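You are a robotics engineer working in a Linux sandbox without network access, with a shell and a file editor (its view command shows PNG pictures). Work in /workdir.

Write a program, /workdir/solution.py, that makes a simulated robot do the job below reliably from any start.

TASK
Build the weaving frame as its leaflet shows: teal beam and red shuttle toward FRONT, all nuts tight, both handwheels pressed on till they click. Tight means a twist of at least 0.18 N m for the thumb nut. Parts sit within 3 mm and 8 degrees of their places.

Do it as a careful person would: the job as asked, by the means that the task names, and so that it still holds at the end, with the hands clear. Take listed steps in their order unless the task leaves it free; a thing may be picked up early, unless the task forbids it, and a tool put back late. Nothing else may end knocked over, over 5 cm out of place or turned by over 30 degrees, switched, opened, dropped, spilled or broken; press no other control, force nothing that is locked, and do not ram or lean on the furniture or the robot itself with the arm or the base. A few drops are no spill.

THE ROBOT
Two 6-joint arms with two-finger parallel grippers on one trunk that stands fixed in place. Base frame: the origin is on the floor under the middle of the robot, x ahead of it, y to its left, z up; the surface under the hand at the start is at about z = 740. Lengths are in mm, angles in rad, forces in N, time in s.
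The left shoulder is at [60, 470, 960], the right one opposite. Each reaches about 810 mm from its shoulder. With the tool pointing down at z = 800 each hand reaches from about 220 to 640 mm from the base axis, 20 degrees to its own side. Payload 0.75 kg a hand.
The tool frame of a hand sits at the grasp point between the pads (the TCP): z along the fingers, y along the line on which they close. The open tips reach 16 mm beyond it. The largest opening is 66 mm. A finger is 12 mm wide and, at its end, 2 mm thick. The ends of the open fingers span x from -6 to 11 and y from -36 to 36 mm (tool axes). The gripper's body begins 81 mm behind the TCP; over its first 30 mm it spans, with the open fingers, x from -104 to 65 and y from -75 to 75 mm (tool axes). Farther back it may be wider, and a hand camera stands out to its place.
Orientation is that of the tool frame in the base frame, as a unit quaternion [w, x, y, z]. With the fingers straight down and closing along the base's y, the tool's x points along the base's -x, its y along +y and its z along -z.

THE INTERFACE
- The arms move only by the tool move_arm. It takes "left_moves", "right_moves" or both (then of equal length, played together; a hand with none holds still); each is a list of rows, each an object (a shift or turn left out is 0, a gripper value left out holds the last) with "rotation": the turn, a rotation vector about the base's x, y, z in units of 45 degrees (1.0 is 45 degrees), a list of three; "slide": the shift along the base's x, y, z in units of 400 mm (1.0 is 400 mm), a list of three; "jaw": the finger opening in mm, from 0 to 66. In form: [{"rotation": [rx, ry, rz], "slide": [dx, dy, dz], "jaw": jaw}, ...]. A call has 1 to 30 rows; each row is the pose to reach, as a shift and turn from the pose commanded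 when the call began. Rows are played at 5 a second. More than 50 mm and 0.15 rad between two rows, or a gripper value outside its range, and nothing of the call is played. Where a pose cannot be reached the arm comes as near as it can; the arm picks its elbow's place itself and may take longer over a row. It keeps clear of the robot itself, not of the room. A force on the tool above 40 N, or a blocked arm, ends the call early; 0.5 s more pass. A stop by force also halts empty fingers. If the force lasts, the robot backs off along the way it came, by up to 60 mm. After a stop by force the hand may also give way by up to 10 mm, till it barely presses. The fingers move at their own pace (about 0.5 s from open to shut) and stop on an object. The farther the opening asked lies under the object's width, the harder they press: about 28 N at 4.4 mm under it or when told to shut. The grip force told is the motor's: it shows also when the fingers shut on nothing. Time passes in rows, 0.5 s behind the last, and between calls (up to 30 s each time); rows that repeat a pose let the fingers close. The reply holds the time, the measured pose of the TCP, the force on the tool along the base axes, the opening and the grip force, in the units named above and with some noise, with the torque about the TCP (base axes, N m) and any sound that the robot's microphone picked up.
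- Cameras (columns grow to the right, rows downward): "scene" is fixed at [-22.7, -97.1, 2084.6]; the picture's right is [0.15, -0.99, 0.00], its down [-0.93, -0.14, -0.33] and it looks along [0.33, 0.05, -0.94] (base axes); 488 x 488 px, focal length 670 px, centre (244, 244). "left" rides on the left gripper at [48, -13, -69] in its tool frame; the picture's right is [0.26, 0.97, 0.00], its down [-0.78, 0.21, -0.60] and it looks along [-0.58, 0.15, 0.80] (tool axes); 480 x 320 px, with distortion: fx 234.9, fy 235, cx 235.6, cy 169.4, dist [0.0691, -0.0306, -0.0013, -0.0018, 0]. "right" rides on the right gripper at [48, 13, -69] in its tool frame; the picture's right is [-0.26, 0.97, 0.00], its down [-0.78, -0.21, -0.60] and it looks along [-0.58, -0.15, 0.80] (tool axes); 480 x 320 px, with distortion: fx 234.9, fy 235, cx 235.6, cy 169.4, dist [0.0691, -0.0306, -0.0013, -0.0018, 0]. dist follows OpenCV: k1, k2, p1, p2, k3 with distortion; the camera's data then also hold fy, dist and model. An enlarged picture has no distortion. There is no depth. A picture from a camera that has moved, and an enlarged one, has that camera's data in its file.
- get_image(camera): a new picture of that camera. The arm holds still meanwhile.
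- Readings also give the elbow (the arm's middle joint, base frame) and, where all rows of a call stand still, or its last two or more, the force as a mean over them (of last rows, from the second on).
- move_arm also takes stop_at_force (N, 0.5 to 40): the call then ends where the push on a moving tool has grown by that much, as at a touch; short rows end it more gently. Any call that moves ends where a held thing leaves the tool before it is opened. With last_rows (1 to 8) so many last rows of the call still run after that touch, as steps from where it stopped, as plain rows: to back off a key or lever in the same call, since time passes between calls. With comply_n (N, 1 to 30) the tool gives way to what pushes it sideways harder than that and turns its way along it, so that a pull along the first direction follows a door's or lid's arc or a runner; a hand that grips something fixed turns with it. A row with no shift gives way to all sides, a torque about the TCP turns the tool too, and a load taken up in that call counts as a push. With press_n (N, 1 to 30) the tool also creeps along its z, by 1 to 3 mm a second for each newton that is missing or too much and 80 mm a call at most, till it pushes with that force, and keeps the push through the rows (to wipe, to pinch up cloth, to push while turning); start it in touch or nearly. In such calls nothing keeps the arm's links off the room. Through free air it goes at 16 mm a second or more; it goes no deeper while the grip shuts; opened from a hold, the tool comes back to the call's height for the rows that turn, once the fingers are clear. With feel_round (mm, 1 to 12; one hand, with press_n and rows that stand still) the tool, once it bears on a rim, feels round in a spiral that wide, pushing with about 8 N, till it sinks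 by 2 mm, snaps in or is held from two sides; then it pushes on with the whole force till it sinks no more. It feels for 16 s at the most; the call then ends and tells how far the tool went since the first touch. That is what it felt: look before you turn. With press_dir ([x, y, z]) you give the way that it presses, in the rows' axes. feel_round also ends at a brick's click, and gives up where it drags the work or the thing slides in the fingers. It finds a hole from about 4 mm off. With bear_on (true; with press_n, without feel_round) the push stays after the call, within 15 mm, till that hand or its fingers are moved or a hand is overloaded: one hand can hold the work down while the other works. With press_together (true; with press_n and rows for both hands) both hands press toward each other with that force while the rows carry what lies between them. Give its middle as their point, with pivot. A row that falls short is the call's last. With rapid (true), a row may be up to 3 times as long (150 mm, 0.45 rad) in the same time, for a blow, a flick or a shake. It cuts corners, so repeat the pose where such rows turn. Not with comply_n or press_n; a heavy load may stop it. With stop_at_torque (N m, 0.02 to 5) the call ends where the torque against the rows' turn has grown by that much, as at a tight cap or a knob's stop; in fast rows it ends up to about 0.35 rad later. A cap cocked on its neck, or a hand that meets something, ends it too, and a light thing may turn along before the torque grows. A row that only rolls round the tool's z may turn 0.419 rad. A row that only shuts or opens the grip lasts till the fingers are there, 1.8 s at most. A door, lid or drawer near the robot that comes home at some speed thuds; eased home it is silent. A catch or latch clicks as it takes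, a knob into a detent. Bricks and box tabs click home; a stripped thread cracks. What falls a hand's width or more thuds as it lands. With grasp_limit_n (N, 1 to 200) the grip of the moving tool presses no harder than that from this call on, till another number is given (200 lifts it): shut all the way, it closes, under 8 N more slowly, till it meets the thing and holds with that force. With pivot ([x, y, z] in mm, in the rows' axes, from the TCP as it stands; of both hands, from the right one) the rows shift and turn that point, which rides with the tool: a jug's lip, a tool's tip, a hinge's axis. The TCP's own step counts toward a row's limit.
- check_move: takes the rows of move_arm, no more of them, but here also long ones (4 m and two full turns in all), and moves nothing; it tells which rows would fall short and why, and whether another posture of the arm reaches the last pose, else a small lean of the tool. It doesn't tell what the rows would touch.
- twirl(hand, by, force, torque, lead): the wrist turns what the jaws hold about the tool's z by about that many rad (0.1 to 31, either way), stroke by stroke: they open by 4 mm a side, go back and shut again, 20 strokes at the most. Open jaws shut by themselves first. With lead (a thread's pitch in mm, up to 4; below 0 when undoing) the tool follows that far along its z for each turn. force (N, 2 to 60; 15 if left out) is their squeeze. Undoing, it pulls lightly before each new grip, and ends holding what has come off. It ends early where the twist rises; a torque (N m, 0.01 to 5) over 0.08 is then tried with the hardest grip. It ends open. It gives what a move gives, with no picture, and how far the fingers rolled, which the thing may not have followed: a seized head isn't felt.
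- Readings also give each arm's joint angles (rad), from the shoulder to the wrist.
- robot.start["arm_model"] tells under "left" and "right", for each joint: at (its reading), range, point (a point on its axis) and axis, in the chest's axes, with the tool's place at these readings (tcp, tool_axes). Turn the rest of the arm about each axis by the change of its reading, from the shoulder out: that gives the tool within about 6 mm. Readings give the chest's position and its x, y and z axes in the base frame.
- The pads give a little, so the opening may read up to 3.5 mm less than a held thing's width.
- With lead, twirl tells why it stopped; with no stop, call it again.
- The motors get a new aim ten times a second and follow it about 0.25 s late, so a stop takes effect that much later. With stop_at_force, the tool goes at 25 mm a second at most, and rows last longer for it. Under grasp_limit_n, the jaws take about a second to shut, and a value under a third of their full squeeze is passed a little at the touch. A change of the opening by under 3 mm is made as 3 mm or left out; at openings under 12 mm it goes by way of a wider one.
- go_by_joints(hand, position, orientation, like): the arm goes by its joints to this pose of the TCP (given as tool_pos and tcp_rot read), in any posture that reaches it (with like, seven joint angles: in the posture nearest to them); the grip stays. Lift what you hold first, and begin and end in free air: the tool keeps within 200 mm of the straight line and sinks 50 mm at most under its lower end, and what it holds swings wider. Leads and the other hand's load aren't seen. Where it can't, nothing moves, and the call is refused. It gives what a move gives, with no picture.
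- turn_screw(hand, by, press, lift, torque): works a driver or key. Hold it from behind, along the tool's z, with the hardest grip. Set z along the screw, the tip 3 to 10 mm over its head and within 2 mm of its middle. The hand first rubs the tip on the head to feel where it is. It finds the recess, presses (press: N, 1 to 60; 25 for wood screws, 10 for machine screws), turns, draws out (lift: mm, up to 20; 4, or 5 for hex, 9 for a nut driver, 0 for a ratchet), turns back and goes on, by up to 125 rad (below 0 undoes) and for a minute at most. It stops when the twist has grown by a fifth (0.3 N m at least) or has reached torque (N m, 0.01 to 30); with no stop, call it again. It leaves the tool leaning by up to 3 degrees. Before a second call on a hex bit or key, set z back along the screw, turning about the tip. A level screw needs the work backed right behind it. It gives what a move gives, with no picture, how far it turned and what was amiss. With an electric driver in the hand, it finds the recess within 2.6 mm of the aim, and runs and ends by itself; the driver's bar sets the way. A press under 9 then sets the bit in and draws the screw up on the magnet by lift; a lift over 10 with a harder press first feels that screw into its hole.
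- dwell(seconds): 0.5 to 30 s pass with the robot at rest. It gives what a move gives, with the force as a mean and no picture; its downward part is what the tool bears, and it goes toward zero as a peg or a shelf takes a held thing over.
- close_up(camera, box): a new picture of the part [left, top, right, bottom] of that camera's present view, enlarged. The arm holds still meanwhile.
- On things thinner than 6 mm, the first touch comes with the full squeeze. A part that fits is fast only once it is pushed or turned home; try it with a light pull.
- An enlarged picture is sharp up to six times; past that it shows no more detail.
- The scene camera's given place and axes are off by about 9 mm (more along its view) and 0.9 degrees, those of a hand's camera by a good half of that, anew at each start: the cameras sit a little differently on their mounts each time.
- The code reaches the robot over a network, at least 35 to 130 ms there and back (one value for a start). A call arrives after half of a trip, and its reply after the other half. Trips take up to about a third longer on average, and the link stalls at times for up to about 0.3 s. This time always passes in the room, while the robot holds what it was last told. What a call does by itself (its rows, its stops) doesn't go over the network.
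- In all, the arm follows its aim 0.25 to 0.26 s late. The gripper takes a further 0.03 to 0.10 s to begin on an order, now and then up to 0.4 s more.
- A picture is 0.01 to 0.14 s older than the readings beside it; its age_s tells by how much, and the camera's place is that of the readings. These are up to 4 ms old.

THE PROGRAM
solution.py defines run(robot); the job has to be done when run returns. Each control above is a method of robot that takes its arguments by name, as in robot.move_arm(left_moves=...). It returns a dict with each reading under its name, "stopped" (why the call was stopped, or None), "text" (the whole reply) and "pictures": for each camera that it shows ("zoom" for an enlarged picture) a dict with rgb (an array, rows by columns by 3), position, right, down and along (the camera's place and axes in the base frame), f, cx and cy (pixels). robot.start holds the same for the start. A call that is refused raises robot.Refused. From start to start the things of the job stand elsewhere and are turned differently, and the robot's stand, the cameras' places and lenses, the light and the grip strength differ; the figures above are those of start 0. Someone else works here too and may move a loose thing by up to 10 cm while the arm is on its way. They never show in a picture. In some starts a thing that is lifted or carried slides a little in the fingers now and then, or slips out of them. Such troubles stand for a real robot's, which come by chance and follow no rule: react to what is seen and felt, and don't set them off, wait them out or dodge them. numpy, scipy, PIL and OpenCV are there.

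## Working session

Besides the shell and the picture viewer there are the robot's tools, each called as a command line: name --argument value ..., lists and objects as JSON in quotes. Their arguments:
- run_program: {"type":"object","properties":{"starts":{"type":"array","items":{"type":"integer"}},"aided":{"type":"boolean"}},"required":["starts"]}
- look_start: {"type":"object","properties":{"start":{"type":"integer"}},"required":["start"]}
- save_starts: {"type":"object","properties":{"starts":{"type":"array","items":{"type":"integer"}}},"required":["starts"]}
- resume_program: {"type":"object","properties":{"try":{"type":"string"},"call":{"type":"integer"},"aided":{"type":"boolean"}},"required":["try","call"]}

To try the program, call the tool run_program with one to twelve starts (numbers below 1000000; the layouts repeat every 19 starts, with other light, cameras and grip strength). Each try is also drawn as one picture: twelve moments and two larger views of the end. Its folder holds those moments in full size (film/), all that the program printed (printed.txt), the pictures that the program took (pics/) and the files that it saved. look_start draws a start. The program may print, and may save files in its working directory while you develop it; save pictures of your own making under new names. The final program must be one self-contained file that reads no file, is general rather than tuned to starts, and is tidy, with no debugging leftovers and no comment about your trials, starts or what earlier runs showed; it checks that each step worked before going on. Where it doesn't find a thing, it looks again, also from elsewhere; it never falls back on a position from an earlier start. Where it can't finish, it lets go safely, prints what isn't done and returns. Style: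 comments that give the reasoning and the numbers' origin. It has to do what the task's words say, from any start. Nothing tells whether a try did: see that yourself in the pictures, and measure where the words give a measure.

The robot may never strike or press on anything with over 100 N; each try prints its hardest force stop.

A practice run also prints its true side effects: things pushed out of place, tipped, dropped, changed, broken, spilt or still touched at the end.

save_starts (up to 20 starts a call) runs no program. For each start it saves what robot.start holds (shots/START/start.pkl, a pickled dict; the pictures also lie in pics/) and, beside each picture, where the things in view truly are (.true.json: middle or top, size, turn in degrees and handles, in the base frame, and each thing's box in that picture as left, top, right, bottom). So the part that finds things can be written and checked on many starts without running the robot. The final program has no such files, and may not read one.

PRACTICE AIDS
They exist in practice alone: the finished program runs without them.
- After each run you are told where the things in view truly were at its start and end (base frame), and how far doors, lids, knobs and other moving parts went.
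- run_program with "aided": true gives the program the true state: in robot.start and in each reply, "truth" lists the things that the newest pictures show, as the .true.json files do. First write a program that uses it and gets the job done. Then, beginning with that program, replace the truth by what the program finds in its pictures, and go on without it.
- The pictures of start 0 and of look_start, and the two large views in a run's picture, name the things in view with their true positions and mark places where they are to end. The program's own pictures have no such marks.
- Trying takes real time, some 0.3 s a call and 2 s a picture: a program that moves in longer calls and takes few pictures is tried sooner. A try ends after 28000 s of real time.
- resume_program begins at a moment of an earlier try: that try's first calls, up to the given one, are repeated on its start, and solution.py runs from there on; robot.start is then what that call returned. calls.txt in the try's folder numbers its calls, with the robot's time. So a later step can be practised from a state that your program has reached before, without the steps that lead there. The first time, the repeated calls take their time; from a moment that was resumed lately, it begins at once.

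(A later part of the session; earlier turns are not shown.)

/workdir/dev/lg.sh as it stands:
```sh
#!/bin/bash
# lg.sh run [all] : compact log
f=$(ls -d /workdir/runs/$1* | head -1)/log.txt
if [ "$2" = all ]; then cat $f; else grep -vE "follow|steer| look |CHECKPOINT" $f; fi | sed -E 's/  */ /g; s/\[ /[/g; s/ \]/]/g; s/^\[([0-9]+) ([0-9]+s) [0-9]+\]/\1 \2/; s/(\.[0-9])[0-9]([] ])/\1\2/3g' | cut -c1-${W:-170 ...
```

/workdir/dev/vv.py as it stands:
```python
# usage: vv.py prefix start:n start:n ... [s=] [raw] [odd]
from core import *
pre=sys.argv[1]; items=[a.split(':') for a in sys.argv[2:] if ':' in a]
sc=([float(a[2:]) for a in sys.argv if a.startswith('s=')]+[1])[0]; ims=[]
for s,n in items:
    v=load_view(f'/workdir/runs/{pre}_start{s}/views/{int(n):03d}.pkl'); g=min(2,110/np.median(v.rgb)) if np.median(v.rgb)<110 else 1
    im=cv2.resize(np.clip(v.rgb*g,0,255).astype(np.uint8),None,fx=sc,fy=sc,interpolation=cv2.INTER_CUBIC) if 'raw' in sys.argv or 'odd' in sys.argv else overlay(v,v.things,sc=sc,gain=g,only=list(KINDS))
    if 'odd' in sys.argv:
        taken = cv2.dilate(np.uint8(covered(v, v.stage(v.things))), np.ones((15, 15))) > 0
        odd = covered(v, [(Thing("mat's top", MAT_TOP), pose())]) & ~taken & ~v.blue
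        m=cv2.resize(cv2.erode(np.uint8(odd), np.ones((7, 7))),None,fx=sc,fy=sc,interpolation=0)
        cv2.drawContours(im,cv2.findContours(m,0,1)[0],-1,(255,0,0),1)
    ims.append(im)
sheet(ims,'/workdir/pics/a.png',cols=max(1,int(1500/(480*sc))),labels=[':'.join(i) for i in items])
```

```bash
cd /workdir; cat src/m_dragging.py
```

```text
# ======================================================================================
# Sliding the frame. Some seats lie beyond either arm, the far nuts nearly always, so a
# hand takes the frame by a side and draws it over the mat. Here places on the mat are
# complex numbers, and a pose is a place and a heading of length one.
# ======================================================================================

HANDLES = [-98.0, -46.5, -15.5, 15.5, 46.5, 98.0]  # places along a side
GYRATION = 125.0  # the lever of the base's friction against turning
GRIP_LEVER = 40.0  # the grip holds 0.6 N m and the frame drags with 9 N; two thirds are used
STRIDE, STRIDES = 10.0, 14
LEAD = 25.0  # the arm is soft: its aim has to be so far ahead before the frame follows
WRIST_REACH = 585.0  # from the shoulder, with the elbow still well bent
FOOTPRINT = np.array([115 + 86j, -115 + 86j, -115 - 97j, 115 - 97j])  # the wheels included
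BERTH = 12.0  # what the frame keeps from everything: three times a drag's usual miss
# A corner sinks once its stud is over the mat's edge, and then it catches on the way back.
STUDS = np.array([complex(*corner) for corner in CORNERS])
OVERRUN = 22.0  # the frame sticks and slips; the longest slip past a drag's end was 20 mm
CAUGHT = 22.0  # N; a free drag reads 17 at the most, and at 23 the mat comes along
# What a seat that comes within reach is worth, and what it costs to get there.
SEAT_WORTH, DRAG_COST, BLOCKER_COST, EDGE_COST = 3.5, 2.0, 2.5, 3.0


def planar(points):
    return points[..., 0] + 1j * points[..., 1]


def spatial(places):
    return np.stack([places.real, places.imag, 0 * places.real], -1)


def on_mat(places, headings):
    """How far each stud stays from the mat's near and far edges, at these poses."""
    studs = np.asarray(places)[..., None] + np.asarray(headings)[..., None] * STUDS
    return MAT_HALF[0] - np.abs(studs.real)


def drag_path(handle, way, share):
    """The base's poses, from its own frame, as a handle draws it with its middle going one
    way and the grip bearing that share of its torque: friction's limit is an ellipsoid."""
    rate = 0.0
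    for _ in range(4):
        torque = share * GRIP_LEVER * np.hypot(1, GYRATION * rate)
        rate = ((handle.conjugate() * way).imag + torque) / GYRATION ** 2 + 1e-9
    headings = np.exp(1j * rate * STRIDE * np.arange(STRIDES + 1) / abs(way + 1j * rate * handle))
    return way * (headings - 1) / (1j * rate), headings


class Stand:
    """A pose of the frame, the drags that lead to it and the loose parts that are in their way."""

    def __init__(self, place, heading, legs, blockers):
        self.place, self.heading, self.legs, self.blockers = place, heading, legs, blockers
        self.T = flat(place.real, place.imag, 0, np.angle(heading))
        self.score = self.serves = None


class DragPlanner:
    def __init__(self, bench, stuck, inset):
        """stuck: the loose parts that cannot be cleared away. inset: how far the studs are to
        stay inside the mat's edges."""
        self.bench, self.to_base, self.inset = bench, inverse(bench.base.T), inset
        self.shoulders = np.array([arm.shoulder for arm in bench.arms])
        self.bare = bench.heights(bench.parts)
        self.framed = bench.heights(bench.loose)
        lying = [part for part in bench.loose if part.holder is None and part not in bench.aboard]
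        self.movable = [part for part in lying if part.name in PARKING and part not in stuck]
        fixed = [solid.corners for solid in SHAPES["mat"].solids[1:]]
        fixed += [carry(part.T, part.shape.corners) for part in lying if part not in self.movable]
        movable = [carry(part.T, part.shape.corners) for part in self.movable]
        # Each obstacle is a few points, marked with a bit: the first for all that is fixed.
        self.points, self.bits = [], []
        for bit, outline in [(1, c) for c in fixed] + [(2 << k, c) for k, c in enumerate(movable)]:
            box_corners = cv2.boxPoints(cv2.minAreaRect(outline[:, :2].astype(np.float32)))
            ring = planar(np.r_[box_corners, box_corners[:1]])
            for a, b in zip(ring, ring[1:]):
                some = np.linspace(a, b, 2 + int(abs(b - a) / (60 if bit == 1 else 25)))[1:]
                self.points += list(some)
                self.bits += [bit] * len(some)
        self.points, self.bits = np.array(self.points), np.array(self.bits + [1] * 3)
        self._list_drags()
        self.seats = [(seat, self._ways_to(seat)) for seat in bench.seats if seat.part is None]

    def wrists(self, tools):
        """For tool poses in the room: the wrists' places on the base, and how far over the
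        mat from a shoulder they may be."""
        points = backed_off(tools, HOVER)[:, :3, 3] - HAND * tools[:, :3, 2]
        rise = points[:, 2] - self.shoulders[0, 2]
        return planar(carry(self.to_base, points)), np.sqrt(WRIST_REACH ** 2 - rise ** 2)

    def _list_drags(self):
        self.handles, paths, wrists, reaches, spots = [], [], [], [], []
        for side in (part for part in self.bench.frame if part.name == "side"):
            heights = self.bench.heights(self.bench.loose + [side])
            for x in HANDLES:
                tools = side.T @ np.array([g[0] for g in grasps_at((x, 0, 33), EY, 20, ASLANT)])
                cost, openings = squeeze(tools, 20, heights)
                wrist, reach = self.wrists(tools)
                reach[np.isinf(cost)] = 0
                for angle, share in itertools.product(range(0, 360, 30), (-1, 0, 1)):
                    self.handles.append((self.to_base @ tools, cost, openings))
                    spots.append(planar(carry(self.to_base @ side.T, (x, 0, 0))))
                    paths.append(drag_path(spots[-1], np.exp(1j * angle * DEG), share))
                    wrists.append(wrist[::2])
                    reaches.append(np.maximum(reach[::2], reach[1::2]))
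        self.paths, self.grips, self.reaches = np.array(paths), np.array(wrists), np.array(reaches)
        self.spots = np.array(spots)

    def _ways_to(self, seat):
        """For each arm: the wrist's places, reaches and costs with which it can serve a seat."""
        bench, grasps = self.bench, GRASPS[seat.name]
        stance = bench.base.T @ seat.last_held
        tools = stance @ grasps.twins @ grasps.poses[:, None]
        setting = holds(None, seat.name, [stance], self.framed, seat.grasps)[0]
        setting += 1.5 * (1 + tools[..., 2, 2])
        parts = [part for part in bench.loose if part.name == seat.name]
        ways = []
        for arm in bench.arms:
            taking = np.full(len(tools), MOVE_COST if seat.name in PARKING else np.inf)
            for part in parts:
                if part.holder is None:
                    taking = np.minimum(taking, holds(arm, seat.name, [part.T], self.bare)[0].min(1))
                elif part.holder is arm:
                    taking[part.grasp] = 0
            cost = (setting + taking[:, None]).ravel()
            order = np.argsort(cost)[:np.isfinite(cost).sum()]
            wrist, reach = self.wrists(tools.reshape(-1, 4, 4)[order])
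            _, first = np.unique(np.round(wrist / 20), return_index=True)
            ways.append((wrist[first], reach[first], cost[order][first]))
        return ways

    def judge(self, places, headings):
        """For poses of the frame: the worth of the seats that can be served there, in their
        order, less a little for how far off the next is; and whether any can be served."""
        worth, count = np.zeros((2, len(places)))
        going = np.ones(len(places), bool)
        shoulders = (planar(self.shoulders)[:, None] - places) / headings
        for _, group in itertools.groupby(self.seats, lambda pair: pair[0].step):
            shorts = []
            for seat, ways in group:
                gain, short = np.zeros(len(places)), np.full(len(places), 400.0)
                for own, other, (wrist, reach, cost) in zip(shoulders, shoulders[::-1], ways):
                    beyond, soft = np.abs(own[:, None] - wrist) - reach, 0
                    if seat.name == "wheel":  # the other hand, leaning, reaches 100 mm farther
                        spot = 15.5 * np.sign(seat.T[0, 3]) + STUD_Y * 1j
                        beyond = np.maximum(beyond, np.abs(other - spot)[:, None] - WRIST_REACH - 70)
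                        soft = softness(planar(seat.T[:3, 3]) - own)[:, None]
                        beyond = np.maximum(beyond, 80 * (soft + 0.15 - self.bench.softest))
                    gains = SEAT_WORTH - cost + beyond.clip(-30) / -60 - 0.5 * np.maximum(soft - 3, 0)
                    gains = np.maximum(gains, 0.5) * (beyond < 0)
                    gain = np.maximum(gain, gains.max(1, initial=0))
                    short = np.minimum(short, beyond.min(1, initial=400))
                worth += gain * going
                count += (short < 0) * going
                shorts.append(np.maximum(short, 0))
            worth -= np.sum(shorts, 0) / 50 * going
            going &= np.max(shorts, 0) == 0
        return worth, count > 0

    def clearances(self, places, headings):
        """How far the frame stays from each obstacle point and each bound, at these poses."""
        points = (self.points - places[..., None]) * headings[..., None].conj()
        points = np.maximum.reduce([points.real - FOOTPRINT[0].real, FOOTPRINT[2].real - points.real,
                                    points.imag - FOOTPRINT[0].imag, FOOTPRINT[2].imag - points.imag])
        corners = (places[..., None] + headings[..., None] * FOOTPRINT).real
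        plate = self.bench.arms[0].model.stand()[0, 3] + PLATE_FRONT
        bounds = [corners.min(-1) - plate, LEAFLET - corners.max(-1),
                  on_mat(places, headings).min(-1) + BERTH - self.inset]
        return np.concatenate([points, np.stack(bounds, -1)], -1)

    def follow_on(self, stand):
        """The poses that one more drag leads to: places, headings, blockers, drags, strides."""
        places = stand.place + stand.heading * self.paths[:, 0]
        headings = stand.heading * self.paths[:, 1]
        able = np.zeros(places.shape, bool)
        for arm, shoulder in zip(self.bench.arms, planar(self.shoulders)):
            apart_ = np.abs(((shoulder - places) / headings)[..., None] - self.grips[:, None])
            within = np.logical_and.accumulate(apart_ < self.reaches[:, None], 1).any(2)
            able |= within & (arm.load is None)
        # With the tool upright, the plate keeps a hand's aim some 235 mm ahead of the robot.
        hands = places + headings * self.spots[:, None]
        aims = spatial(hands + LEAD / STRIDE * np.diff(hands, prepend=hands[:, :1]))
        able &= carry(inverse(self.bench.arms[0].model.stand()), aims)[..., 0] > 235
        if not stand.legs:
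            # The next drag shuns the handles that have just failed. A corner that has sunk can
            # be lifted back only from near by.
            for spot in self.bench.bad_handles[-2:]:
                able &= np.abs(self.spots - planar(spot))[:, None] > 10
            room = on_mat(stand.place, stand.heading)
            able &= (np.abs(self.spots - STUDS[room.argmin()])[:, None] < 85) | (room.min() > 0)
        # Where the frame has less than its berth already, it at least comes no nearer.
        least = np.minimum(self.clearances(np.array(stand.place), np.array(stand.heading)) - 0.5, BERTH)
        bits = np.ones(places.shape, int)
        fouled = self.clearances(places[able], headings[able]) < least
        bits[able] = np.bitwise_or.reduce(self.bits * fouled, -1)
        bits[:, 0] = stand.blockers
        bits = np.bitwise_or.accumulate(bits, 1)
        drags, strides = np.nonzero((bits & 1 == 0) & (np.arange(STRIDES + 1) > 2))
        return places[drags, strides], headings[drags, strides], bits[drags, strides], drags, strides

    def stands(self, width, depth=5):
        """Poses worth going to, best first, from a beam search over drags."""
        base = self.bench.base.T
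        front = [Stand(planar(base[:3, 3]), np.exp(1j * yaw_of(base)), [], 0)]
        worth, serves = self.judge(np.array([front[0].place]), np.array([front[0].heading]))
        front[0].score, front[0].serves = worth[0], serves[0]
        found = list(front)
        for level in range(1, depth + 1) if len(self.paths) else ():
            ends = [self.follow_on(stand) for stand in front]
            if not ends:
                break
            parents = np.repeat(np.arange(len(front)), [len(end[0]) for end in ends])
            places, headings, bits, drags, strides = (np.concatenate(c) for c in zip(*ends))
            cost = DRAG_COST * level + 0.02 * strides + BLOCKER_COST * sum(
                bits >> k & 1 for k in range(1, len(self.movable) + 1))
            cost += EDGE_COST * (1 - on_mat(places, headings).min(-1) / OVERRUN).clip(0, 1)
            order = thinned(places, headings, cost, 8.0)
            worth, serves = self.judge(places[order], headings[order])
            score, before, front = worth - cost[order], front, []
            picks = thinned(places[order], headings[order], -score, 25.0)[:width]
            for k, value, good in zip(order[picks], score[picks], serves[picks]):
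                parent = before[parents[k]]
                front.append(Stand(places[k], headings[k],
                                   parent.legs + [(parent, drags[k], strides[k])], bits[k]))
                front[-1].score, front[-1].serves = value, good
            found += front
        return sorted((stand for stand in found if stand.serves), key=lambda stand: -stand.score)

    def track(self, leg):
        """The base's poses along a drag."""
        stand, drag, strides = leg
        return stand.T @ np.array([flat(p.real, p.imag, 0, np.angle(h))
                                   for p, h in self.paths[drag].T[:strides + 1]])

    def grip_for(self, leg, heights):
        """The best arm, grasp (in the base's frame) and opening for a drag, or None."""
        track, (grasps, price, openings) = self.track(leg), self.handles[leg[1]]
        tools = track[:, None] @ grasps
        led = tools[-1:].copy()
        led[..., :3, 3] += LEAD / STRIDE * (tools[-1] - tools[-2])[:, :3, 3]
        tools = np.r_[tools, led].reshape(-1, 4, 4)
        clear = heights.clear(tools, np.r_[BODY_SKIN, finger_points(38)], 6.0)
        clear[-len(grasps):] = True
        choices = []
        for arm in (arm for arm in self.bench.arms if arm.load is None):
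            cost = np.where(clear, strain(arm, tools), np.inf).reshape(-1, len(grasps)).max(0) + price
            rolls = arm.model.joints(tools)[:, 5].reshape(-1, len(grasps))
            cost[np.ptp(rolls, axis=0) > np.pi] = np.inf
            choices += [(cost.min(), arm, grasps[cost.argmin()], openings[cost.argmin()])]
        best = min(choices, key=lambda choice: choice[0])
        return best[1:] if np.isfinite(best[0]) else None


def thinned(places, headings, cost, cell):
    """The cheapest pose in each cell of so many mm, cheapest first."""
    order = np.argsort(cost)
    cells = np.rint(np.c_[places.real, places.imag, 120 * np.angle(headings)][order] / cell)
    return order[np.sort(np.unique(cells @ (1e6, 1e3, 1), return_index=True)[1])]


class Dragging(Fastening):
    def drag(self, arm, grasp, opening, track):
        """Takes the frame by a side and draws it along a track of poses."""
        self.travel(arm, arm.model.joints(backed_off(self.base.T @ grasp, HOVER)), opening)
        view = arm.look()
        if not self.measure_frame(view):
            raise Trouble("the frame is not where it was", self.base)
        self.check_mat(view)
        self.bad_handles.append(carry(grasp, PINCH))
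        self.reach_for(arm, self.base, grasp)
        arm.grip(0)
        width = arm.opening
        if abs(width - 19.5) > 3:
            raise Trouble(f"the fingers shut to {width} mm on the frame", self.base)

        def hand():
            """The fingertips' place and the heading of their closing line."""
            return flat(*carry(arm.tool, PINCH), np.arctan2(arm.tool[1, 1], arm.tool[0, 1]))

        held = inverse(self.base.T) @ hand()
        marks = track @ held
        for _ in range(len(marks) + 12):
            # The aim is led on by whatever is missing to the next mark.
            misses = gap(hand(), marks)
            nearest = np.linalg.norm(misses[:, :2], axis=1).argmin()
            step = misses[min(nearest + 1, len(marks) - 1)] * (1, 1, 0, 0, 0, 1)
            pressing, T = max(arm.force[2] - 5, 0), hand() @ inverse(held)
            pull = np.linalg.norm(arm.force[:2]) - 0.6 * pressing  # less the friction that this adds
            log('   drag', nearest, step[[0, 1, 5]] * [1, 1, 1e3], arm.force, arm.torque[2], arm.opening, misses[0, 2])  #DEV
            if arm.opening > width + 2 or pull > CAUGHT or np.linalg.norm(step[:2]) < 3:
                break
            # Drawn back after an overrun, it might catch on the mat's edge and take the mat along.
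            at_edge = on_mat(planar(T[:3, 3]), np.exp(1j * yaw_of(T))).min() < 8
            if at_edge and nearest == len(marks) - 1 and step[:2] @ (marks[-1] - marks[-2])[:2, 3] < 0:
                break
            # It is neither lifted nor pressed down, unless it sticks at the mat's edge.
            if pull > 15 and at_edge and misses[0, 2] > -5:
                step = 0.25 * step + (0, 0, 4, 0, 0, 0)
            else:
                step[2] = np.clip(0.4 * arm.force[2] - 0.4, -2, 2)
            tool = inverse(arm.bias) @ nudge(hand(), 0.9 * step) @ inverse(hand()) @ arm.tool
            change = arm.model.joints(tool) - arm.q + arm.leads(PINCH, 0.8 * pressing * EZ)
            if arm.spare(arm.aim + change) < -0.02 or arm.jog(change, 2)["stopped"]:
                break
        arm.ease()
        T = hand() @ inverse(held)
        self.put_frame(flat(*T[:2, 3], 0, yaw_of(T)))
        log('  dragged', gap(track[-1], self.base.T)[[0, 1, 5]] * [1, 1, 1e3])  #DEV
        self.let_go(arm, opening)
        self.measure(self.frame, [arm.look()], doubt_of(2, 0.15, 0.04, 2))
        self.find_frame(arm)
        log('  measured', gap(track[-1], self.base.T)[[0, 1, 5]] * [1, 1, 1e3])  #DEV
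        missing, whole = (apart(self.base.shape, T, track[-1]) for T in (self.base.T, track[0]))
        if missing > max(0.6 * whole, 20):
            raise Trouble("the frame does not follow the hand")
        self.bad_handles.clear()
```

```bash
cd /workdir/dev; W=150 ./lg.sh 070_start136 all | awk '/MOVE shuttle/{f=1} f' | grep -vE "follow|steer|CHECKPOINT" | head -48; echo; W=170 ./lg.sh 070_start138 all | awk '/MOVE wheel/{f=1} f' | grep -E "MOVE|TROUBLE|>>|found|measure wheel|lowered|gripped|reached|travel" | head -60
```

```text
1201 1803s MOVE shuttle right 3.87 to [-30. 0.] lean [0. 0.26 -0.9]
1203 1810s lagging [-1.18 -2.01 -7.9 -9.3 5.5 2.0] [0.3 0.2 2. 0.3 0.7 1.7]
1205 1811s #177 look right True [-0.2 -0.3 -0.1 1.2 -1.1 1.2] 1 0.55
1205 1811s measure shuttle 1 tries 0 0.94 [-0.06 0.0 0.8 -0.9 4.6 -5.6]
1205 1811s odd 0.0
1210 1816s reached [0.04 0.52 -0.5]
1211 1817s gripped 9.9 6
1213 1818s #178 look right True [-0.4 -0.1 -0. -1. -2.3 0.9] 2 0.55
1213 1818s measure shuttle 1 tries 0 0.82 [0.66 0.0 0.0 1.0 -1.8 6.8]
1214 1823s >> 'stopped in row 16 (right hand): the held thing left the tool; the commanded pose is now the measured one' stopped in row 16 (right hand
1214 1823s TROUBLE the shuttle has slipped from the fingers 
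1218 1832s lagging [3.49 2.57 5.0 10.8 17.8 -3.9] [0.7 -0.6 2.2 -0.0 1.5 0.7]
1221 1837s #179 look left True [-0.3 0.7 0.5 -0.1 0.5 1.5] 7 0.54
1221 1837s frame 0.67 [0.05 -0.1 -0.1 -1.2 -3.1 -1.2]
1221 1837s measure base 16 tries 0 0.69 [-0.1 0.19 -0.0 -0.2 -0.5 -0.5]
1223 1839s #180 look left True [-0. -0.7 0.4 1.3 0.2 2.6] 3 0.54
1225 1844s #181 look left True [-0.1 -0.3 -0.1 0.1 1. -1.1] 2 0.54
1227 1848s #182 look left True [-0.3 0.1 0.1 0.8 0. 0.5] 1 0.53
1230 1857s #183 look right True [-0.2 -0.4 0.6 -0.7 0.5 0.8] 4 0.55
1233 1866s #184 look left True [-0.3 0.5 0. 0.3 -1.7 1.1] 3 0.54
1235 1871s #185 look left True [-0.1 -0.1 -0.1 0.2 -0.6 0.6] 0 0.53
1238 1881s #186 look right True [0.2 -0.3 -0.2 -0. -0.7 1.7] 3 0.55
1241 1892s #187 look left True [-0. -0. -0.1 -0.1 -1.2 0.3] 0 0.54
1243 1903s lagging [-0.17 3.89 3.3 -1.6 0.0 -4.4] [0.9 0.6 1.0 -0.0 1.3 0.2]
1245 1904s #188 look right True [-0. -0.1 -0. 0.5 -0.3 0.7] 0 0.54
1247 1912s #189 look right True [-0.2 0.1 -0.2 1.4 0.2 1.5] 2 0.57
1249 1918s #190 look right True [1.4 0.2 0. 0.9 1.1 -1.4] 13 0.56
1252 1927s #191 look left True [-0.8 0.7 0.6 1.6 0.9 -0.9] 13 0.53
1252 1927s found shuttle 0.5 [-17. 331.5 10.7] [0.03 -1. 0.05] -90
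1252 1927s MOVE shed stick right 4.68 to [30. 0.] lean [0. -0.26 -0.9]
1255 1937s #192 look right True [-0.3 -0.2 0.6 -1.1 1.1 0.4] 5 0.56
1255 1937s measure shed stick 1 tries 0 0.85 [-0.36 -0.2 0.1 -1.6 14.7 0.9]
1255 1937s odd 0.0
1259 1941s reached [-0.37 -0.5 -0.73]
1260 1942s gripped 5.0 6
1262 1944s #193 look right True [-0.1 0.1 -0.2 -2.2 -1.1 0.7] 2 0.55
1262 1944s measure shed stick 1 tries 0 0.77 [-0.36 0.0 -0.0 0.9 0.6 -2.6]
1263 1948s lagging [2.53 1.36 4.8 11.9 -8.8 -1.0] [0.8 0.9 0.7 0.0 1.2 -0.3]
1264 1949s watch 92
1266 1955s #194 look left True [-0.1 -0. 0.2 0.9 -0.8 1.1] 1 0.56
1267 1955s #195 look right True [0.2 -0.2 0.2 0.4 -0.2 1.5] 1 0.55
1267 1955s measure base 16 tries 0 0.85 [-0.16 -0.3 -0.0 -0.1 0. 0.1]
1267 1955s measure base 16 tries 0 0.76 [0.01 0. 0.0 -0.0 -0.3 0.0]
1267 1955s measure shed stick 1 tries 1 0.74 [-0.45 -1.4 -0.7 -59.3 21.0 1.6]
1267 1955s peck 0 height 32.45 True [3.82 2.1 -32.4 74.5 -31.9 -2.2]
1283 1969s lowered 15.01 of 15.5 owed 6.19 [0.7 0.5 -15.0 2.4 -10.1 -3.5] [-3.7 -2.6 0.1]
1284 1969s #196 look left True [-0.1 0.1 -0.1 1.2 0.2 1.9] 2 0.56
1285 1969s #197 look right True [0.2 -0.1 0.1 -0.5 -0.2 1.4] 1 0.54

997 1447s MOVE wheel right 3.48 to [-66. -89.] lean [0. 0.5 -0.87]
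1000 1455s measure wheel 1 tries 0 0.84 [1.09 -0.7 1.5 -25.7 0.0 -5.1]
1005 1460s reached [0.02 0.68 0.5]
1006 1462s gripped 38.2 39.8
1007 1463s >> 'stopped in row 5 (right hand): the held thing left the tool; the commanded pose is now the measured one' stopped in row 5 (right hand): the held thing left
1007 1463s TROUBLE the wheel has slipped from the fingers 
1022 1491s measure wheel 1 tries 0 0.78 [0.27 -0.2 0.1 -8.5 0.1 16.5]
1022 1491s found wheel 1.02 [-125.5 -86.5 9.2] [-0.02 -1. -0.0] -1
1022 1491s MOVE wheel right 3.81 to [-66. -89.] lean [0. 0.5 -0.87]
1024 1498s measure wheel 1 tries 0 0.83 [0.28 0.1 0.8 9.1 -0.0 -3.0]
1028 1502s reached [-0.47 -0.34 -0.3]
1029 1504s gripped 38.4 39.8
1031 1505s measure wheel 1 tries 0 0.79 [0.24 0.2 -0.6 5.6 -0.0 4.9]
1037 1518s measure wheel 1 tries 0 0.81 [0.21 0.3 0.1 4.5 1.5 8.7]
1046 1537s >> None heard: snap
1052 1546s measure wheel 1 tries 0 0.83 [-0.14 -0.0 -0.6 5.8 2.0 9.1]
1061 1571s reached [0.04 -0.31 0.1]
1088 1601s MOVE wheel right 10.59 to [40.34 -234.8 8.1] lean [0. -0.9 -0.2]
1091 1611s measure wheel 1 tries 0 0.95 [0.31 0.6 0.0 -18.5 -21.6 -0.1]
1096 1616s reached [-0.08 0.95 0.2]
1097 1618s gripped 38.9 39.8
1099 1619s measure wheel 1 tries 0 0.96 [0.71 -0.5 -0.7 -23.0 -9.1 -0.5]
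1101 1623s measure wheel 1 tries 0 0.98 [0.28 -0.1 0.0 -0.4 1.5 0.]
1108 1630s lowered 0.78 of 0.5 owed 4.84 [-0.6 0.0 -0.7 -12. 4.9 0.5] [-0.5 -1.3 5.1]
1111 1632s measure wheel 1 tries 0 0.99 [-1.09 0.8 1.1 -19.8 -19.1 -0.3]
1111 1632s MOVE wheel right 7.61 to [-134. -220. 23.4] lean [0. -0.71 -0.7]
1113 1636s measure wheel 1 tries 0 0.99 [-0.03 -0.2 0.0 8.3 12.4 0.1]
1116 1640s reached [-0.05 -0.69 -1.0]
1117 1641s gripped 38.9 39.8
1119 1642s measure wheel 1 tries 0 0.88 [0.43 -0.4 -0.3 -7.2 6.2 -0.0]
1122 1650s measure wheel 1 tries 0 0.93 [0.29 -0.2 0.0 -19.6 -0.1 0.0]
1124 1654s lowered 8.95 of 0.5 owed 0.0 [0.07 2.0 -8.9 13.9 -4.2 4.0] [-1.8 0.6 10.4]
1127 1656s measure wheel 1 tries 12 0.02 [-0.86 -0.5 0.2 -3.4 0.1 10.9]
1127 1656s TROUBLE the wheel is not where it was set down 
1135 1674s measure wheel 1 tries 6 0.33 [0.23 0.3 0.0 37.5 -0.1 1.3]
1137 1676s measure wheel 1 tries 24 0.29 [-0.88 0.2 0.2 54.8 -0.1 6.9]
1145 1699s found wheel 0.51 [-137.3 -195.5 17.8] [0.21 -0.9 0.0] -165
1145 1699s MOVE wheel right 4.26 to [66. -89.] lean [0. 0.71 -0.7]
1147 1705s measure wheel 1 tries 12 0.5 [1.11 -1.57 -0.5 70.4 5.5 3.7]
1147 1705s TROUBLE the wheel is not where it was 
1163 1745s found wheel 0.55 [-137.4 -195.7 17.8] [-0.27 0.9 -0.0] 16
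1163 1745s MOVE wheel right 4.77 to [66. -89.] lean [0. 0.71 -0.7]
1166 1753s measure wheel 1 tries 12 0.4 [0.61 -0.83 0.4 -36.1 -9.6 0.2]
1166 1753s TROUBLE the wheel is not where it was 
1184 1797s found wheel 0.53 [-137.4 -196.1 17.7] [0.25 -0.9 0.0] -167
1184 1797s MOVE wheel right 5.26 to [66. -89.] lean [0. 0.71 -0.7]
1187 1806s measure wheel 1 tries 12 0.47 [0.75 -1.1 -1.7 57.2 -0.3 -0.8]
1187 1806s TROUBLE the wheel is not where it was 
1203 1847s found wheel 0.5 [-137.5 -197. 19.2] [0.24 -0.97 -0.0] -165
1203 1847s MOVE wheel right 5.77 to [66. -89.] lean [0. 0.71 -0.7]
1205 1854s measure wheel 1 tries 10 0.57 [-0.22 1.8 -0.1 -43.5 -27.8 -0.5]
1209 1859s reached [-0.73 0.24 -0.1]
1210 1860s gripped 39.8 39.8
1212 1862s measure wheel 1 tries 7 0.61 [-0.08 -0.4 -0.5 -93.7 -42.1 -1.5]
1219 1880s measure wheel 1 tries 1 0.76 [0.37 2.1 -0.8 -226.5 64.8 141.4]
1228 1889s >> 'stopped in row 1 (right hand): the force on the tool passed its limit at 62 N (the readings are from after the stop); the commanded pose is now the measure
1228 1889s TROUBLE a move was refused: row 1 steps farther than a row can; nothing moved 
1240 1912s MOVE wheel right 7.56 to [72.09 -233.5 8.0] lean [0. 0.8 -0.5]
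1244 1926s measure wheel 1 tries 2 0.81 [1.31 1.2 -1.0 478.4 -373.0 -16.2]
1249 1934s lowered 0.55 of 0.5 owed 3.24 [-3.8 -0.8 -0.5 -1.4 16.7 6.1] [5.9 3.3 10.2]
```

```bash
cd /workdir/dev; W=150 ./lg.sh 070_start141 all | grep -B4 -A3 TROUBLE | grep -vE "steer|CHECKPOINT" | head -30; echo; W=150 ./lg.sh 070_start139 all | awk '/MOVE shed/{f=1} f' | grep -E "MOVE|TROUBLE|>>|found|SEATED|peck|slid|lowered" | head -30; sed -n 283,300p ../src/k_handling.py
```

```text
821 1197s lagging [1.23 -1.87 4.9 -13.0 -7.2 -6.3] [1.2 0.5 1.3 0.0 1.2 -0.9]
822 1198s follow left 6 [1.03 -1.71 3.9 -12.4 -6.5 -6.9] [-0.3 -0.9 -1.2]
822 1198s MOVE nut left 6.62 to [-64.02 27.2 15.3] lean [0.5 0. -0.8]
822 1198s TROUBLE no free way for the left arm 
825 1205s follow left 7 [0.53 -0.14 0.8 -6.3 3.5 6.6] [0.1 -0.1 -2.8]
826 1205s #127 look left False [0. 0. 0. 0. 0. 0.] False 0.54
826 1205s frame 0.96 [0.27 0.2 0.8 1.3 -5.6 0.4]
826 1205s measure base 12 tries 0 0.97 [-0.04 -0.1 0.0 0.0 -0.1 -1.4]
826 1205s MOVE nut left 6.74 to [-61.39 15.0 16.0] lean [-0.5 0. -0.8]
826 1205s TROUBLE no free way for the left arm 
829 1209s follow left 1 [0.8 -0.18 0.49 -3.5 -2.7 2.5] [-2.1 3.0 -1.6]
830 1209s #128 look left False [0. 0. 0. 0. 0. 0.] False 0.54
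830 1209s frame 0.95 [0.43 0.0 0.1 3.1 -2.9 1.0]
830 1209s measure base 12 tries 0 0.94 [-0.04 -0.1 0.1 0.1 -0.1 -1.1]
830 1209s MOVE nut left 7.51 to [-59.2 31.26 16.1] lean [0.5 0. -0.8]
830 1209s TROUBLE no free way for the left arm 
833 1213s follow left 1 [-0.77 0.28 0.0 4.4 0.2 -2.2] [-0.8 1.1 -0.3]
834 1213s #129 look left False [0. 0. 0. 0. 0. 0.] False 0.54
834 1213s frame 1.01 [-0.13 0.2 0.0 3.8 -4.3 2.2]
834 1213s measure base 12 tries 0 0.97 [-0.06 -0.1 0.0 0.1 -0.2 -2.0]
834 1213s MOVE nut left 6.88 to [-52.78 -4.7 16.1] lean [-0.5 0. -0.8]
834 1213s TROUBLE no free way for the left arm 
837 1218s follow left 1 [-1.06 1.33 -0.3 8.2 1.4 0.3] [-0.4 1.1 -0.2]
838 1218s #130 look left False [0. 0. 0. 0. 0. 0.] False 0.54

1187 1863s MOVE shed stick right 4.08 to [30. 0.] lean [0. -0.26 -0.9]
1201 1892s peck 0 height 32.03 False [1.66 0.5 -32.0 6.1 15.4 -7.1]
1211 1900s lowered 14.75 of 15.5 owed 1.42 [0.8 2.7 -14.7 21.2 -18.3 5.6] [-3.3 -6.2 -0.5]
1213 1900s peck 1 height 15.98 False [-1.72 2.1 -15.9 18.4 0.4 -0.4]
1221 1907s lowered 7.39 of 7.5 owed 0.89 [0.1 -0.0 -7.3 13.0 -22.3 -1.8] [-3.4 -5.5 1.9]
1223 1907s peck 2 height 7.92 False [0.8 -0.34 -7.9 12.7 -20.7 -3.4]
1236 1918s lowered 4.86 of 0.0 owed 8.92 [-1.9 -0.1 -4.8 -8.4 -51.9 1.7] [5.1 1.9 9.1]
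1237 1919s sliding [1.49 0.13 -0.] [0.9 0.0 -3.8] [-3.1 -3.7 1.4]
1238 1920s sliding [2.99 0.25 -0.] [1.4 0.3 -3.8] [-1.6 -1.1 4.2]
1239 1922s sliding [4.48 0.38 -0.] [1.4 0.3 -3.8] [-2.1 -0.9 6.0]
1240 1923s sliding [5.98 0.5 -0.] [1.6 0.4 -4.03] [-7.7 -8.0 5.4]
1240 1923s slid [5.98 0.5 -0.] [1.6 0.4 -4.03] False [-7.7 -8.0 5.4]
1245 1927s lowered 0.82 of 0 owed 5.03 [-0.1 -0.0 -0.8 -1.3 -1.4 2.6] [-3.6 -5.5 7.6]
1248 1932s SEATED? shed stick [[0.47, 0.4, 0.5, 0.26, 0.1, 0.42, 0.01, 0.07]]
1251 1943s SEATED? shed stick [[0.09, 0.16, 0.43, 0.08, 0.05, 0.46, 0.01, 0.16], [0.66, 0.25, 0.33, 0.29, 0.26, 0.28, 0.16, 0.15]]
1257 1966s SEATED? shed stick [[0.04, 0.01, 0.04, 0.01, 0.02, 0.02, 0.0, 0.11], [0.21, 0.1, 0.12, 0.13, 0.14, 0.13, 0.14, 0.15], [0.12, 0.07, 0.1, 0.1
1259 1968s SEATED? shed stick [[0.04, 0.01, 0.04, 0.01, 0.02, 0.02, 0.0, 0.11], [0.21, 0.1, 0.12, 0.13, 0.14, 0.13, 0.14, 0.15], [0.12, 0.07, 0.1, 0.1
1259 1968s TROUBLE the shed stick does not sit in its place 
1267 1988s MOVE shuttle right 4.68 to [-30. 0.] lean [0. 0.26 -0.9]
1282 2020s peck 0 height 33.52 True [4.85 2.9 -33.5 12.4 -65.5 1.4]
1297 2033s lowered 12.75 of 15.5 owed 1.96 [3.7 -0.1 -12.7 7.6 -3.5 -6.4] [-2.1 -4.6 0.7]
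1299 2033s peck 1 height 13.24 True [4.3 -0.66 -13.2 7.3 -0.7 -8.8]
1312 2045s lowered 15.74 of 15.5 owed 3.19 [-1.1 -1.3 -15.7 -7.1 2.7 -0.8] [0.9 1.8 0.7]
1314 2045s peck 2 height 15.81 True [0.15 -2.5 -15.8 -8.4 21.9 -2.5]
1340 2068s lowered 0.91 of 0.0 owed 11.19 [-0.3 -0.4 -0.9 9.1 -10.6 1.6] [-2.7 -3.5 8.7]
1343 2071s SEATED? shuttle [[0.64, 0.19, 0.36, 0.35, 0.34, 0.51, 0.12, 0.21]]
1343 2071s TROUBLE no way to bring the shed stick to its place 
1405 2274s TROUBLE not to be found: shed stick 
1416 2295s found shed stick 0.65 [-65.5 65.2 61.6] [0.02 -0.0 1.] -83
1416 2295s MOVE shed stick right 6.42 to [30. 0.] lean [0. 0.26 -0.9]
        part.grasp, part.holder, arm.load = move.number, arm, part
        if move.seat is not None:
            move.seat.felt = perched and self.slide_in(arm, part.world, False)
            if move.seat.felt or part.name == "wheel" and self.at_seat(part, move.seat):
                return
        arm.line(shift(z=35) @ arm.tool, pace=12)
        self.check_load(arm, arm.look())

    def release(self, arm, opening):
        part = arm.load
        if part is not None:
            part.T, part.holder, arm.load = part.world, None, None
        arm.grip(max(opening, arm.opening + 4.5))

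    def let_go(self, arm, opening):
        self.release(arm, opening)
        arm.line(backed_off(arm.tool, 12), backed_off(arm.tool, HOVER), pace=12)
```

```bash
cd /workdir/dev; python vv.py 070 136:179 136:180 136:181 136:182 136:183 136:200 s=1.0; W=190 ./lg.sh 070_start138 all | awk '$1>=1212 && $1<=1229' | cut -c1-170; W=150 ./lg.sh 070_start136 all | grep -E "found shuttle|TROUBLE|MOVE s" | tail -18 | head -10; sed -n 120,235p ../src/l_fastening.py
```

```text
1212 1862s #195 look right True [-0. 0.3 -0.2 -1.7 -0.1 -0.1] 1 0.59
1212 1862s measure wheel 1 tries 7 0.61 [-0.08 -0.4 -0.5 -93.7 -42.1 -1.5]
1214 1870s follow right 36 [-0.43 1.53 0.2 4.8 -6.5 -1.0] [-3.8 -0.7 1.5]
1216 1876s follow left 16 [1.12 -1.28 1.1 0.3 -8.0 -5.4] [-4.7 3.2 1.3]
1217 1878s follow left 8 [-0.4 2.77 -1.74 4.0 0.9 6.0] [-2.2 2.7 2.8]
1218 1880s holding [3.51 -4.42 21.1] [1.0 -3.4 -6.9 -5.3 -8.4 -7.4]
1219 1880s #196 look right True [0.1 0.1 0.5 -2.6 0.1 1.9] 2 0.59
1219 1880s measure wheel 1 tries 1 0.76 [0.37 2.1 -0.8 -226.5 64.8 141.4]
1219 1880s measure base 14 tries 0 0.64 [0.21 2.9 0.2 -0.6 -0.3 9.8]
1220 1882s follow right 7 [-1.32 0.13 0.5 -5.1 -0.0 5.5] [0.9 0.8 0.4]
1220 1882s steer [-1.32 0.37 -0. -5.1 -0.0 5.5] [5.3 -8.0 -1. 17.3 2.4 -6.] [0.9 0.8 0.4]
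1221 1883s steer [-0.77 0.22 1.6 -6.1 -1.0 7.9] [4.2 -8.4 -3.9 9.4 7.2 -1.1] [1.5 1.1 0.9]
1222 1884s steer [0.86 2.36 -0. -6.0 6.3 -0.9] [5.3 -35.0 -5.7 9.6 3.5 4.8] [3.1 1.8 -3.9]
1223 1885s steer [-1.96 0.55 -4.6 -28.1 34.7 -0.4] [7.5 -21.6 -6.8 21. 10.3 -1.4] [2.3 -0.3 -2.4]
1224 1885s steer [-2.6 0.74 -6.31 -43.6 36.7 4.2] [9.4 -10.4 -9.3 19.9 12. -2.4] [0.1 -1.7 -0.3]
1225 1886s steer [-3.47 0.99 -5.8 -65.6 52.5 10.2] [10.1 -2.7 -11.1 8.4 14.1 6.9] [1.1 -2.0 2.]
1226 1887s steer [-3.01 0.85 -7.5 -99.4 56.8 7.8] [14.2 5.4 -10.6 8.7 4.8 -8.4] [-4.8 -7.5 10.2]
1227 1888s steer [-2.22 0.63 -12.1 -146.2 78.6 -0.6] [20.0 21.7 -12.1 18.1 -11.1 -29.8] [-12.2 -13.3 23.0]
1228 1889s >> 'stopped in row 1 (right hand): the force on the tool passed its limit at 62 N (the readings are from after the stop); the commanded pose is now the measure
1228 1889s steer [0.38 -0.12 -17.7 -193.7 106.7 -6.7] [3.1 -13.8 -8.0 9.7 -7.1 -6.9] [-2.5 -2.2 5.6]
1228 1889s TROUBLE a move was refused: row 1 steps farther than a row can; nothing moved 
1228 1889s CHECKPOINT 1228
1214 1823s TROUBLE the shuttle has slipped from the fingers 
1252 1927s found shuttle 0.5 [-17. 331.5 10.7] [0.03 -1. 0.05] -90
1252 1927s MOVE shed stick right 4.68 to [30. 0.] lean [0. -0.26 -0.9]
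1305 1986s TROUBLE no way to bring the shuttle to its place 
1328 2037s found shuttle 0.53 [-74.9 47.8 58.3] [-0.05 0.3 0.9] -12
1328 2037s MOVE shuttle left 3.47 to [-30. 0.] lean [0. 0. -1.]
1330 2040s TROUBLE the shuttle is not where it was 
1384 2192s TROUBLE not to be found: shuttle 
1436 2331s TROUBLE not to be found: shuttle 
1491 2474s TROUBLE not to be found: shuttle 
        off = (inverse(self.base.T @ seat.T) @ nut.T)[:3, 3]
        if not shows or np.linalg.norm(off[:2]) > 5:
            raise Trouble("a nut is not on its stud", nut)
        nut.T = pose(nut.T[:3, 3])
        return off[2]

    def hold_spots(self, seat):
        return [(carry(self.base.T, np.array(point) * (np.sign(seat.T[0, 3]), 1, 1)), cost)
                for point, cost in HOLD_DOWN]

    def softness(self, arm, seat):
        return softness(complex(*(seat.T[:3, 3] - carry(inverse(self.base.T), arm.shoulder))[:2]))

    def hindrance(self, arm, seat):
        """What a seat costs an arm beyond its own reach: its failures with the frame standing as
        it does, and for a wheel its softness, the room before the stub and the other hand's help."""
        failures = sum(balk[:2] == (arm, seat) and apart(self.base.shape, balk[2], self.base.T) < 15
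                       for balk in self.balks)
        cost = 0.7 * failures if failures < 3 else np.inf
        if seat.name != "wheel":
            return cost
        if self.softness(arm, seat) > self.softest:
            return np.inf
        cost += 0.5 * max(self.softness(arm, seat) - 3, 0)
        heights = self.heights([part for part in self.loose
                                if part.name == "wheel" and self.at_seat(part, seat)])
        before = self.base.T @ shift(y=-APPROACH) @ seat.T
        if not heights.clear(before[None], SKINS["wheel"], 3.5)[0]:
            return np.inf
        return cost + touches(arm.other, self.hold_spots(seat), -EZ, 35, heights)[0]

    def hold_down(self, arm, seat):
        """The frame slides at 9 N and a wheel takes up to 25, so one hand bears down on it."""
        cost, tool = touches(arm, self.hold_spots(seat), -EZ, 35, self.heights(), alone=False)
        if not np.isfinite(cost):
            raise Trouble(f"the {arm.name} hand has no room to hold the frame")
        arm.grip(0)
        self.travel(arm, arm.model.joints(backed_off(tool, HOVER)), alone=False)
        arm.line(tool, shift(z=-8) @ tool, pace=10)
        arm.jog(arm.q + slack(arm.q)[0] + arm.leads(TIPS, -HOLD * EZ) - arm.aim, 6)
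        log('  holding', arm.force, gap(tool, arm.tool) * [1, 1, 1, 1e3, 1e3, 1e3])  #DEV

    def shove(self, arm, goal):
        """Pushes the wheel toward the frame, harder each time, till it clicks. It is rocked, so
        that it does not jam, and the hand that holds the frame takes up half of the push.
        Returns whether the robot let it finish."""
        wheel, other, way = arm.load, arm.other, self.base.T[:3, 1]
        time, holding, last = np.arange(1, 17)[:, None] / 16, other.aim, 0.0
        rocking = np.sin(np.pi * time) * (np.sin(4 * np.pi * time) * self.base.T[:3, 0]
                                          + np.cos(4 * np.pi * time) * EZ)
        for force in (12, 18, 23, 27, 30, 1):
            short = gap(wheel.world, goal)[:3] @ way
            if force > 1 and (clicked(arm) or short < -6):  # beyond its seat, the frame is sliding
                continue
            anchor = pose(wheel.world[:3, 3] + way * max(short, 0), goal[:3, :3])
            poses = np.array([nudge(anchor, np.r_[0, 0, 0, 0.035 * (force > 1) * rock])
                              for rock in rocking])
            path = arm.model.joints(inverse(arm.bias) @ poses @ inverse(wheel.T))
            forces = (last + (force - last) * np.minimum(2.5 * time, 1)) * way
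            last = force
            stopped = arm.play(arm.aims(path, np.zeros(6))[0] + arm.leads(wheel.T[:3, 3], forces),
                               others=holding + other.leads(TIPS, -0.45 * forces))["stopped"]
            log('  shoved', force, arm.heard, arm.force, other.force, gap(goal, wheel.world) * [1, 1, 1, 1e3, 1e3, 1e3])  #DEV
            if stopped:
                arm.ease()
                other.ease()
                return False
        return True

    def push_on(self, move):
        """Pushes the wheel that is in the hand on its stub."""
        arm, wheel, seat = move.arm, move.part, move.seat
        goal, opening = self.best_twin(arm, self.base.T @ seat.T, -APPROACH * self.base.T[:3, 1])

        def short_by(distance):
            return twin_like("wheel", self.base.T @ shift(y=-distance) @ seat.T, goal)

        def off():
            return (inverse(self.base.T @ seat.T) @ wheel.world)[:3, 3]

        if not self.at_seat(wheel, seat):
            self.travel(arm, arm.model.joints(short_by(APPROACH) @ inverse(wheel.T)))
        self.hold_down(arm.other, seat)
        for _ in range(4):
            arm.home_in(pose(self.base.T[:3, 1] * (-22 - off()[1])) @ arm.tool, 4)
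            view, arm.heard = arm.look(), []
            self.check_load(arm, view)
            self.measure_frame(view)
            arm.home_in(short_by(16.5) @ inverse(wheel.T), 2, 2)
            for _ in range(9):
                if off()[1] > -10.5:
                    break
                # It is led on only while in line; the shoulder cannot do better than 1.5 mm.
                across, along, up = off()
                onward, level = 2.5 * (np.hypot(across, up / 2) < 1), up * (abs(up) < 1.5)
                arm.steer(shift(z=level) @ short_by(-along - onward) @ inverse(wheel.T),
                          wheel.T[:3, 3], rise=True)
            log('  touched', off(), arm.force)  #DEV
            arm.feel_in(wheel.T[:3, 3], self.base.T[:3, 1])
            if off()[1] > -9 and not self.shove(arm, short_by(0)):
                self.softest = max(0.85 * self.softness(arm, seat), 2.6)
                break
            log('  pushed', arm.heard, off(), arm.force)  #DEV
            if clicked(arm) or off()[1] > 6:
                break
        if not clicked(arm):
            arm.home_in(pose(self.base.T[:3, 1] * -30) @ arm.tool, 4)
            raise Trouble("the wheel does not click on its stub")
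        self.let_go(arm, opening + 6)
        if clicked(arm):
            self.put_in(wheel, seat)
        arm.other.ease()
        arm.other.home_in(shift(z=HOVER + 15) @ arm.other.tool, 6)
        if not seat.done:
            raise Trouble("the wheel came off again", wheel)
        self.confirm(arm, wheel, seat)
```

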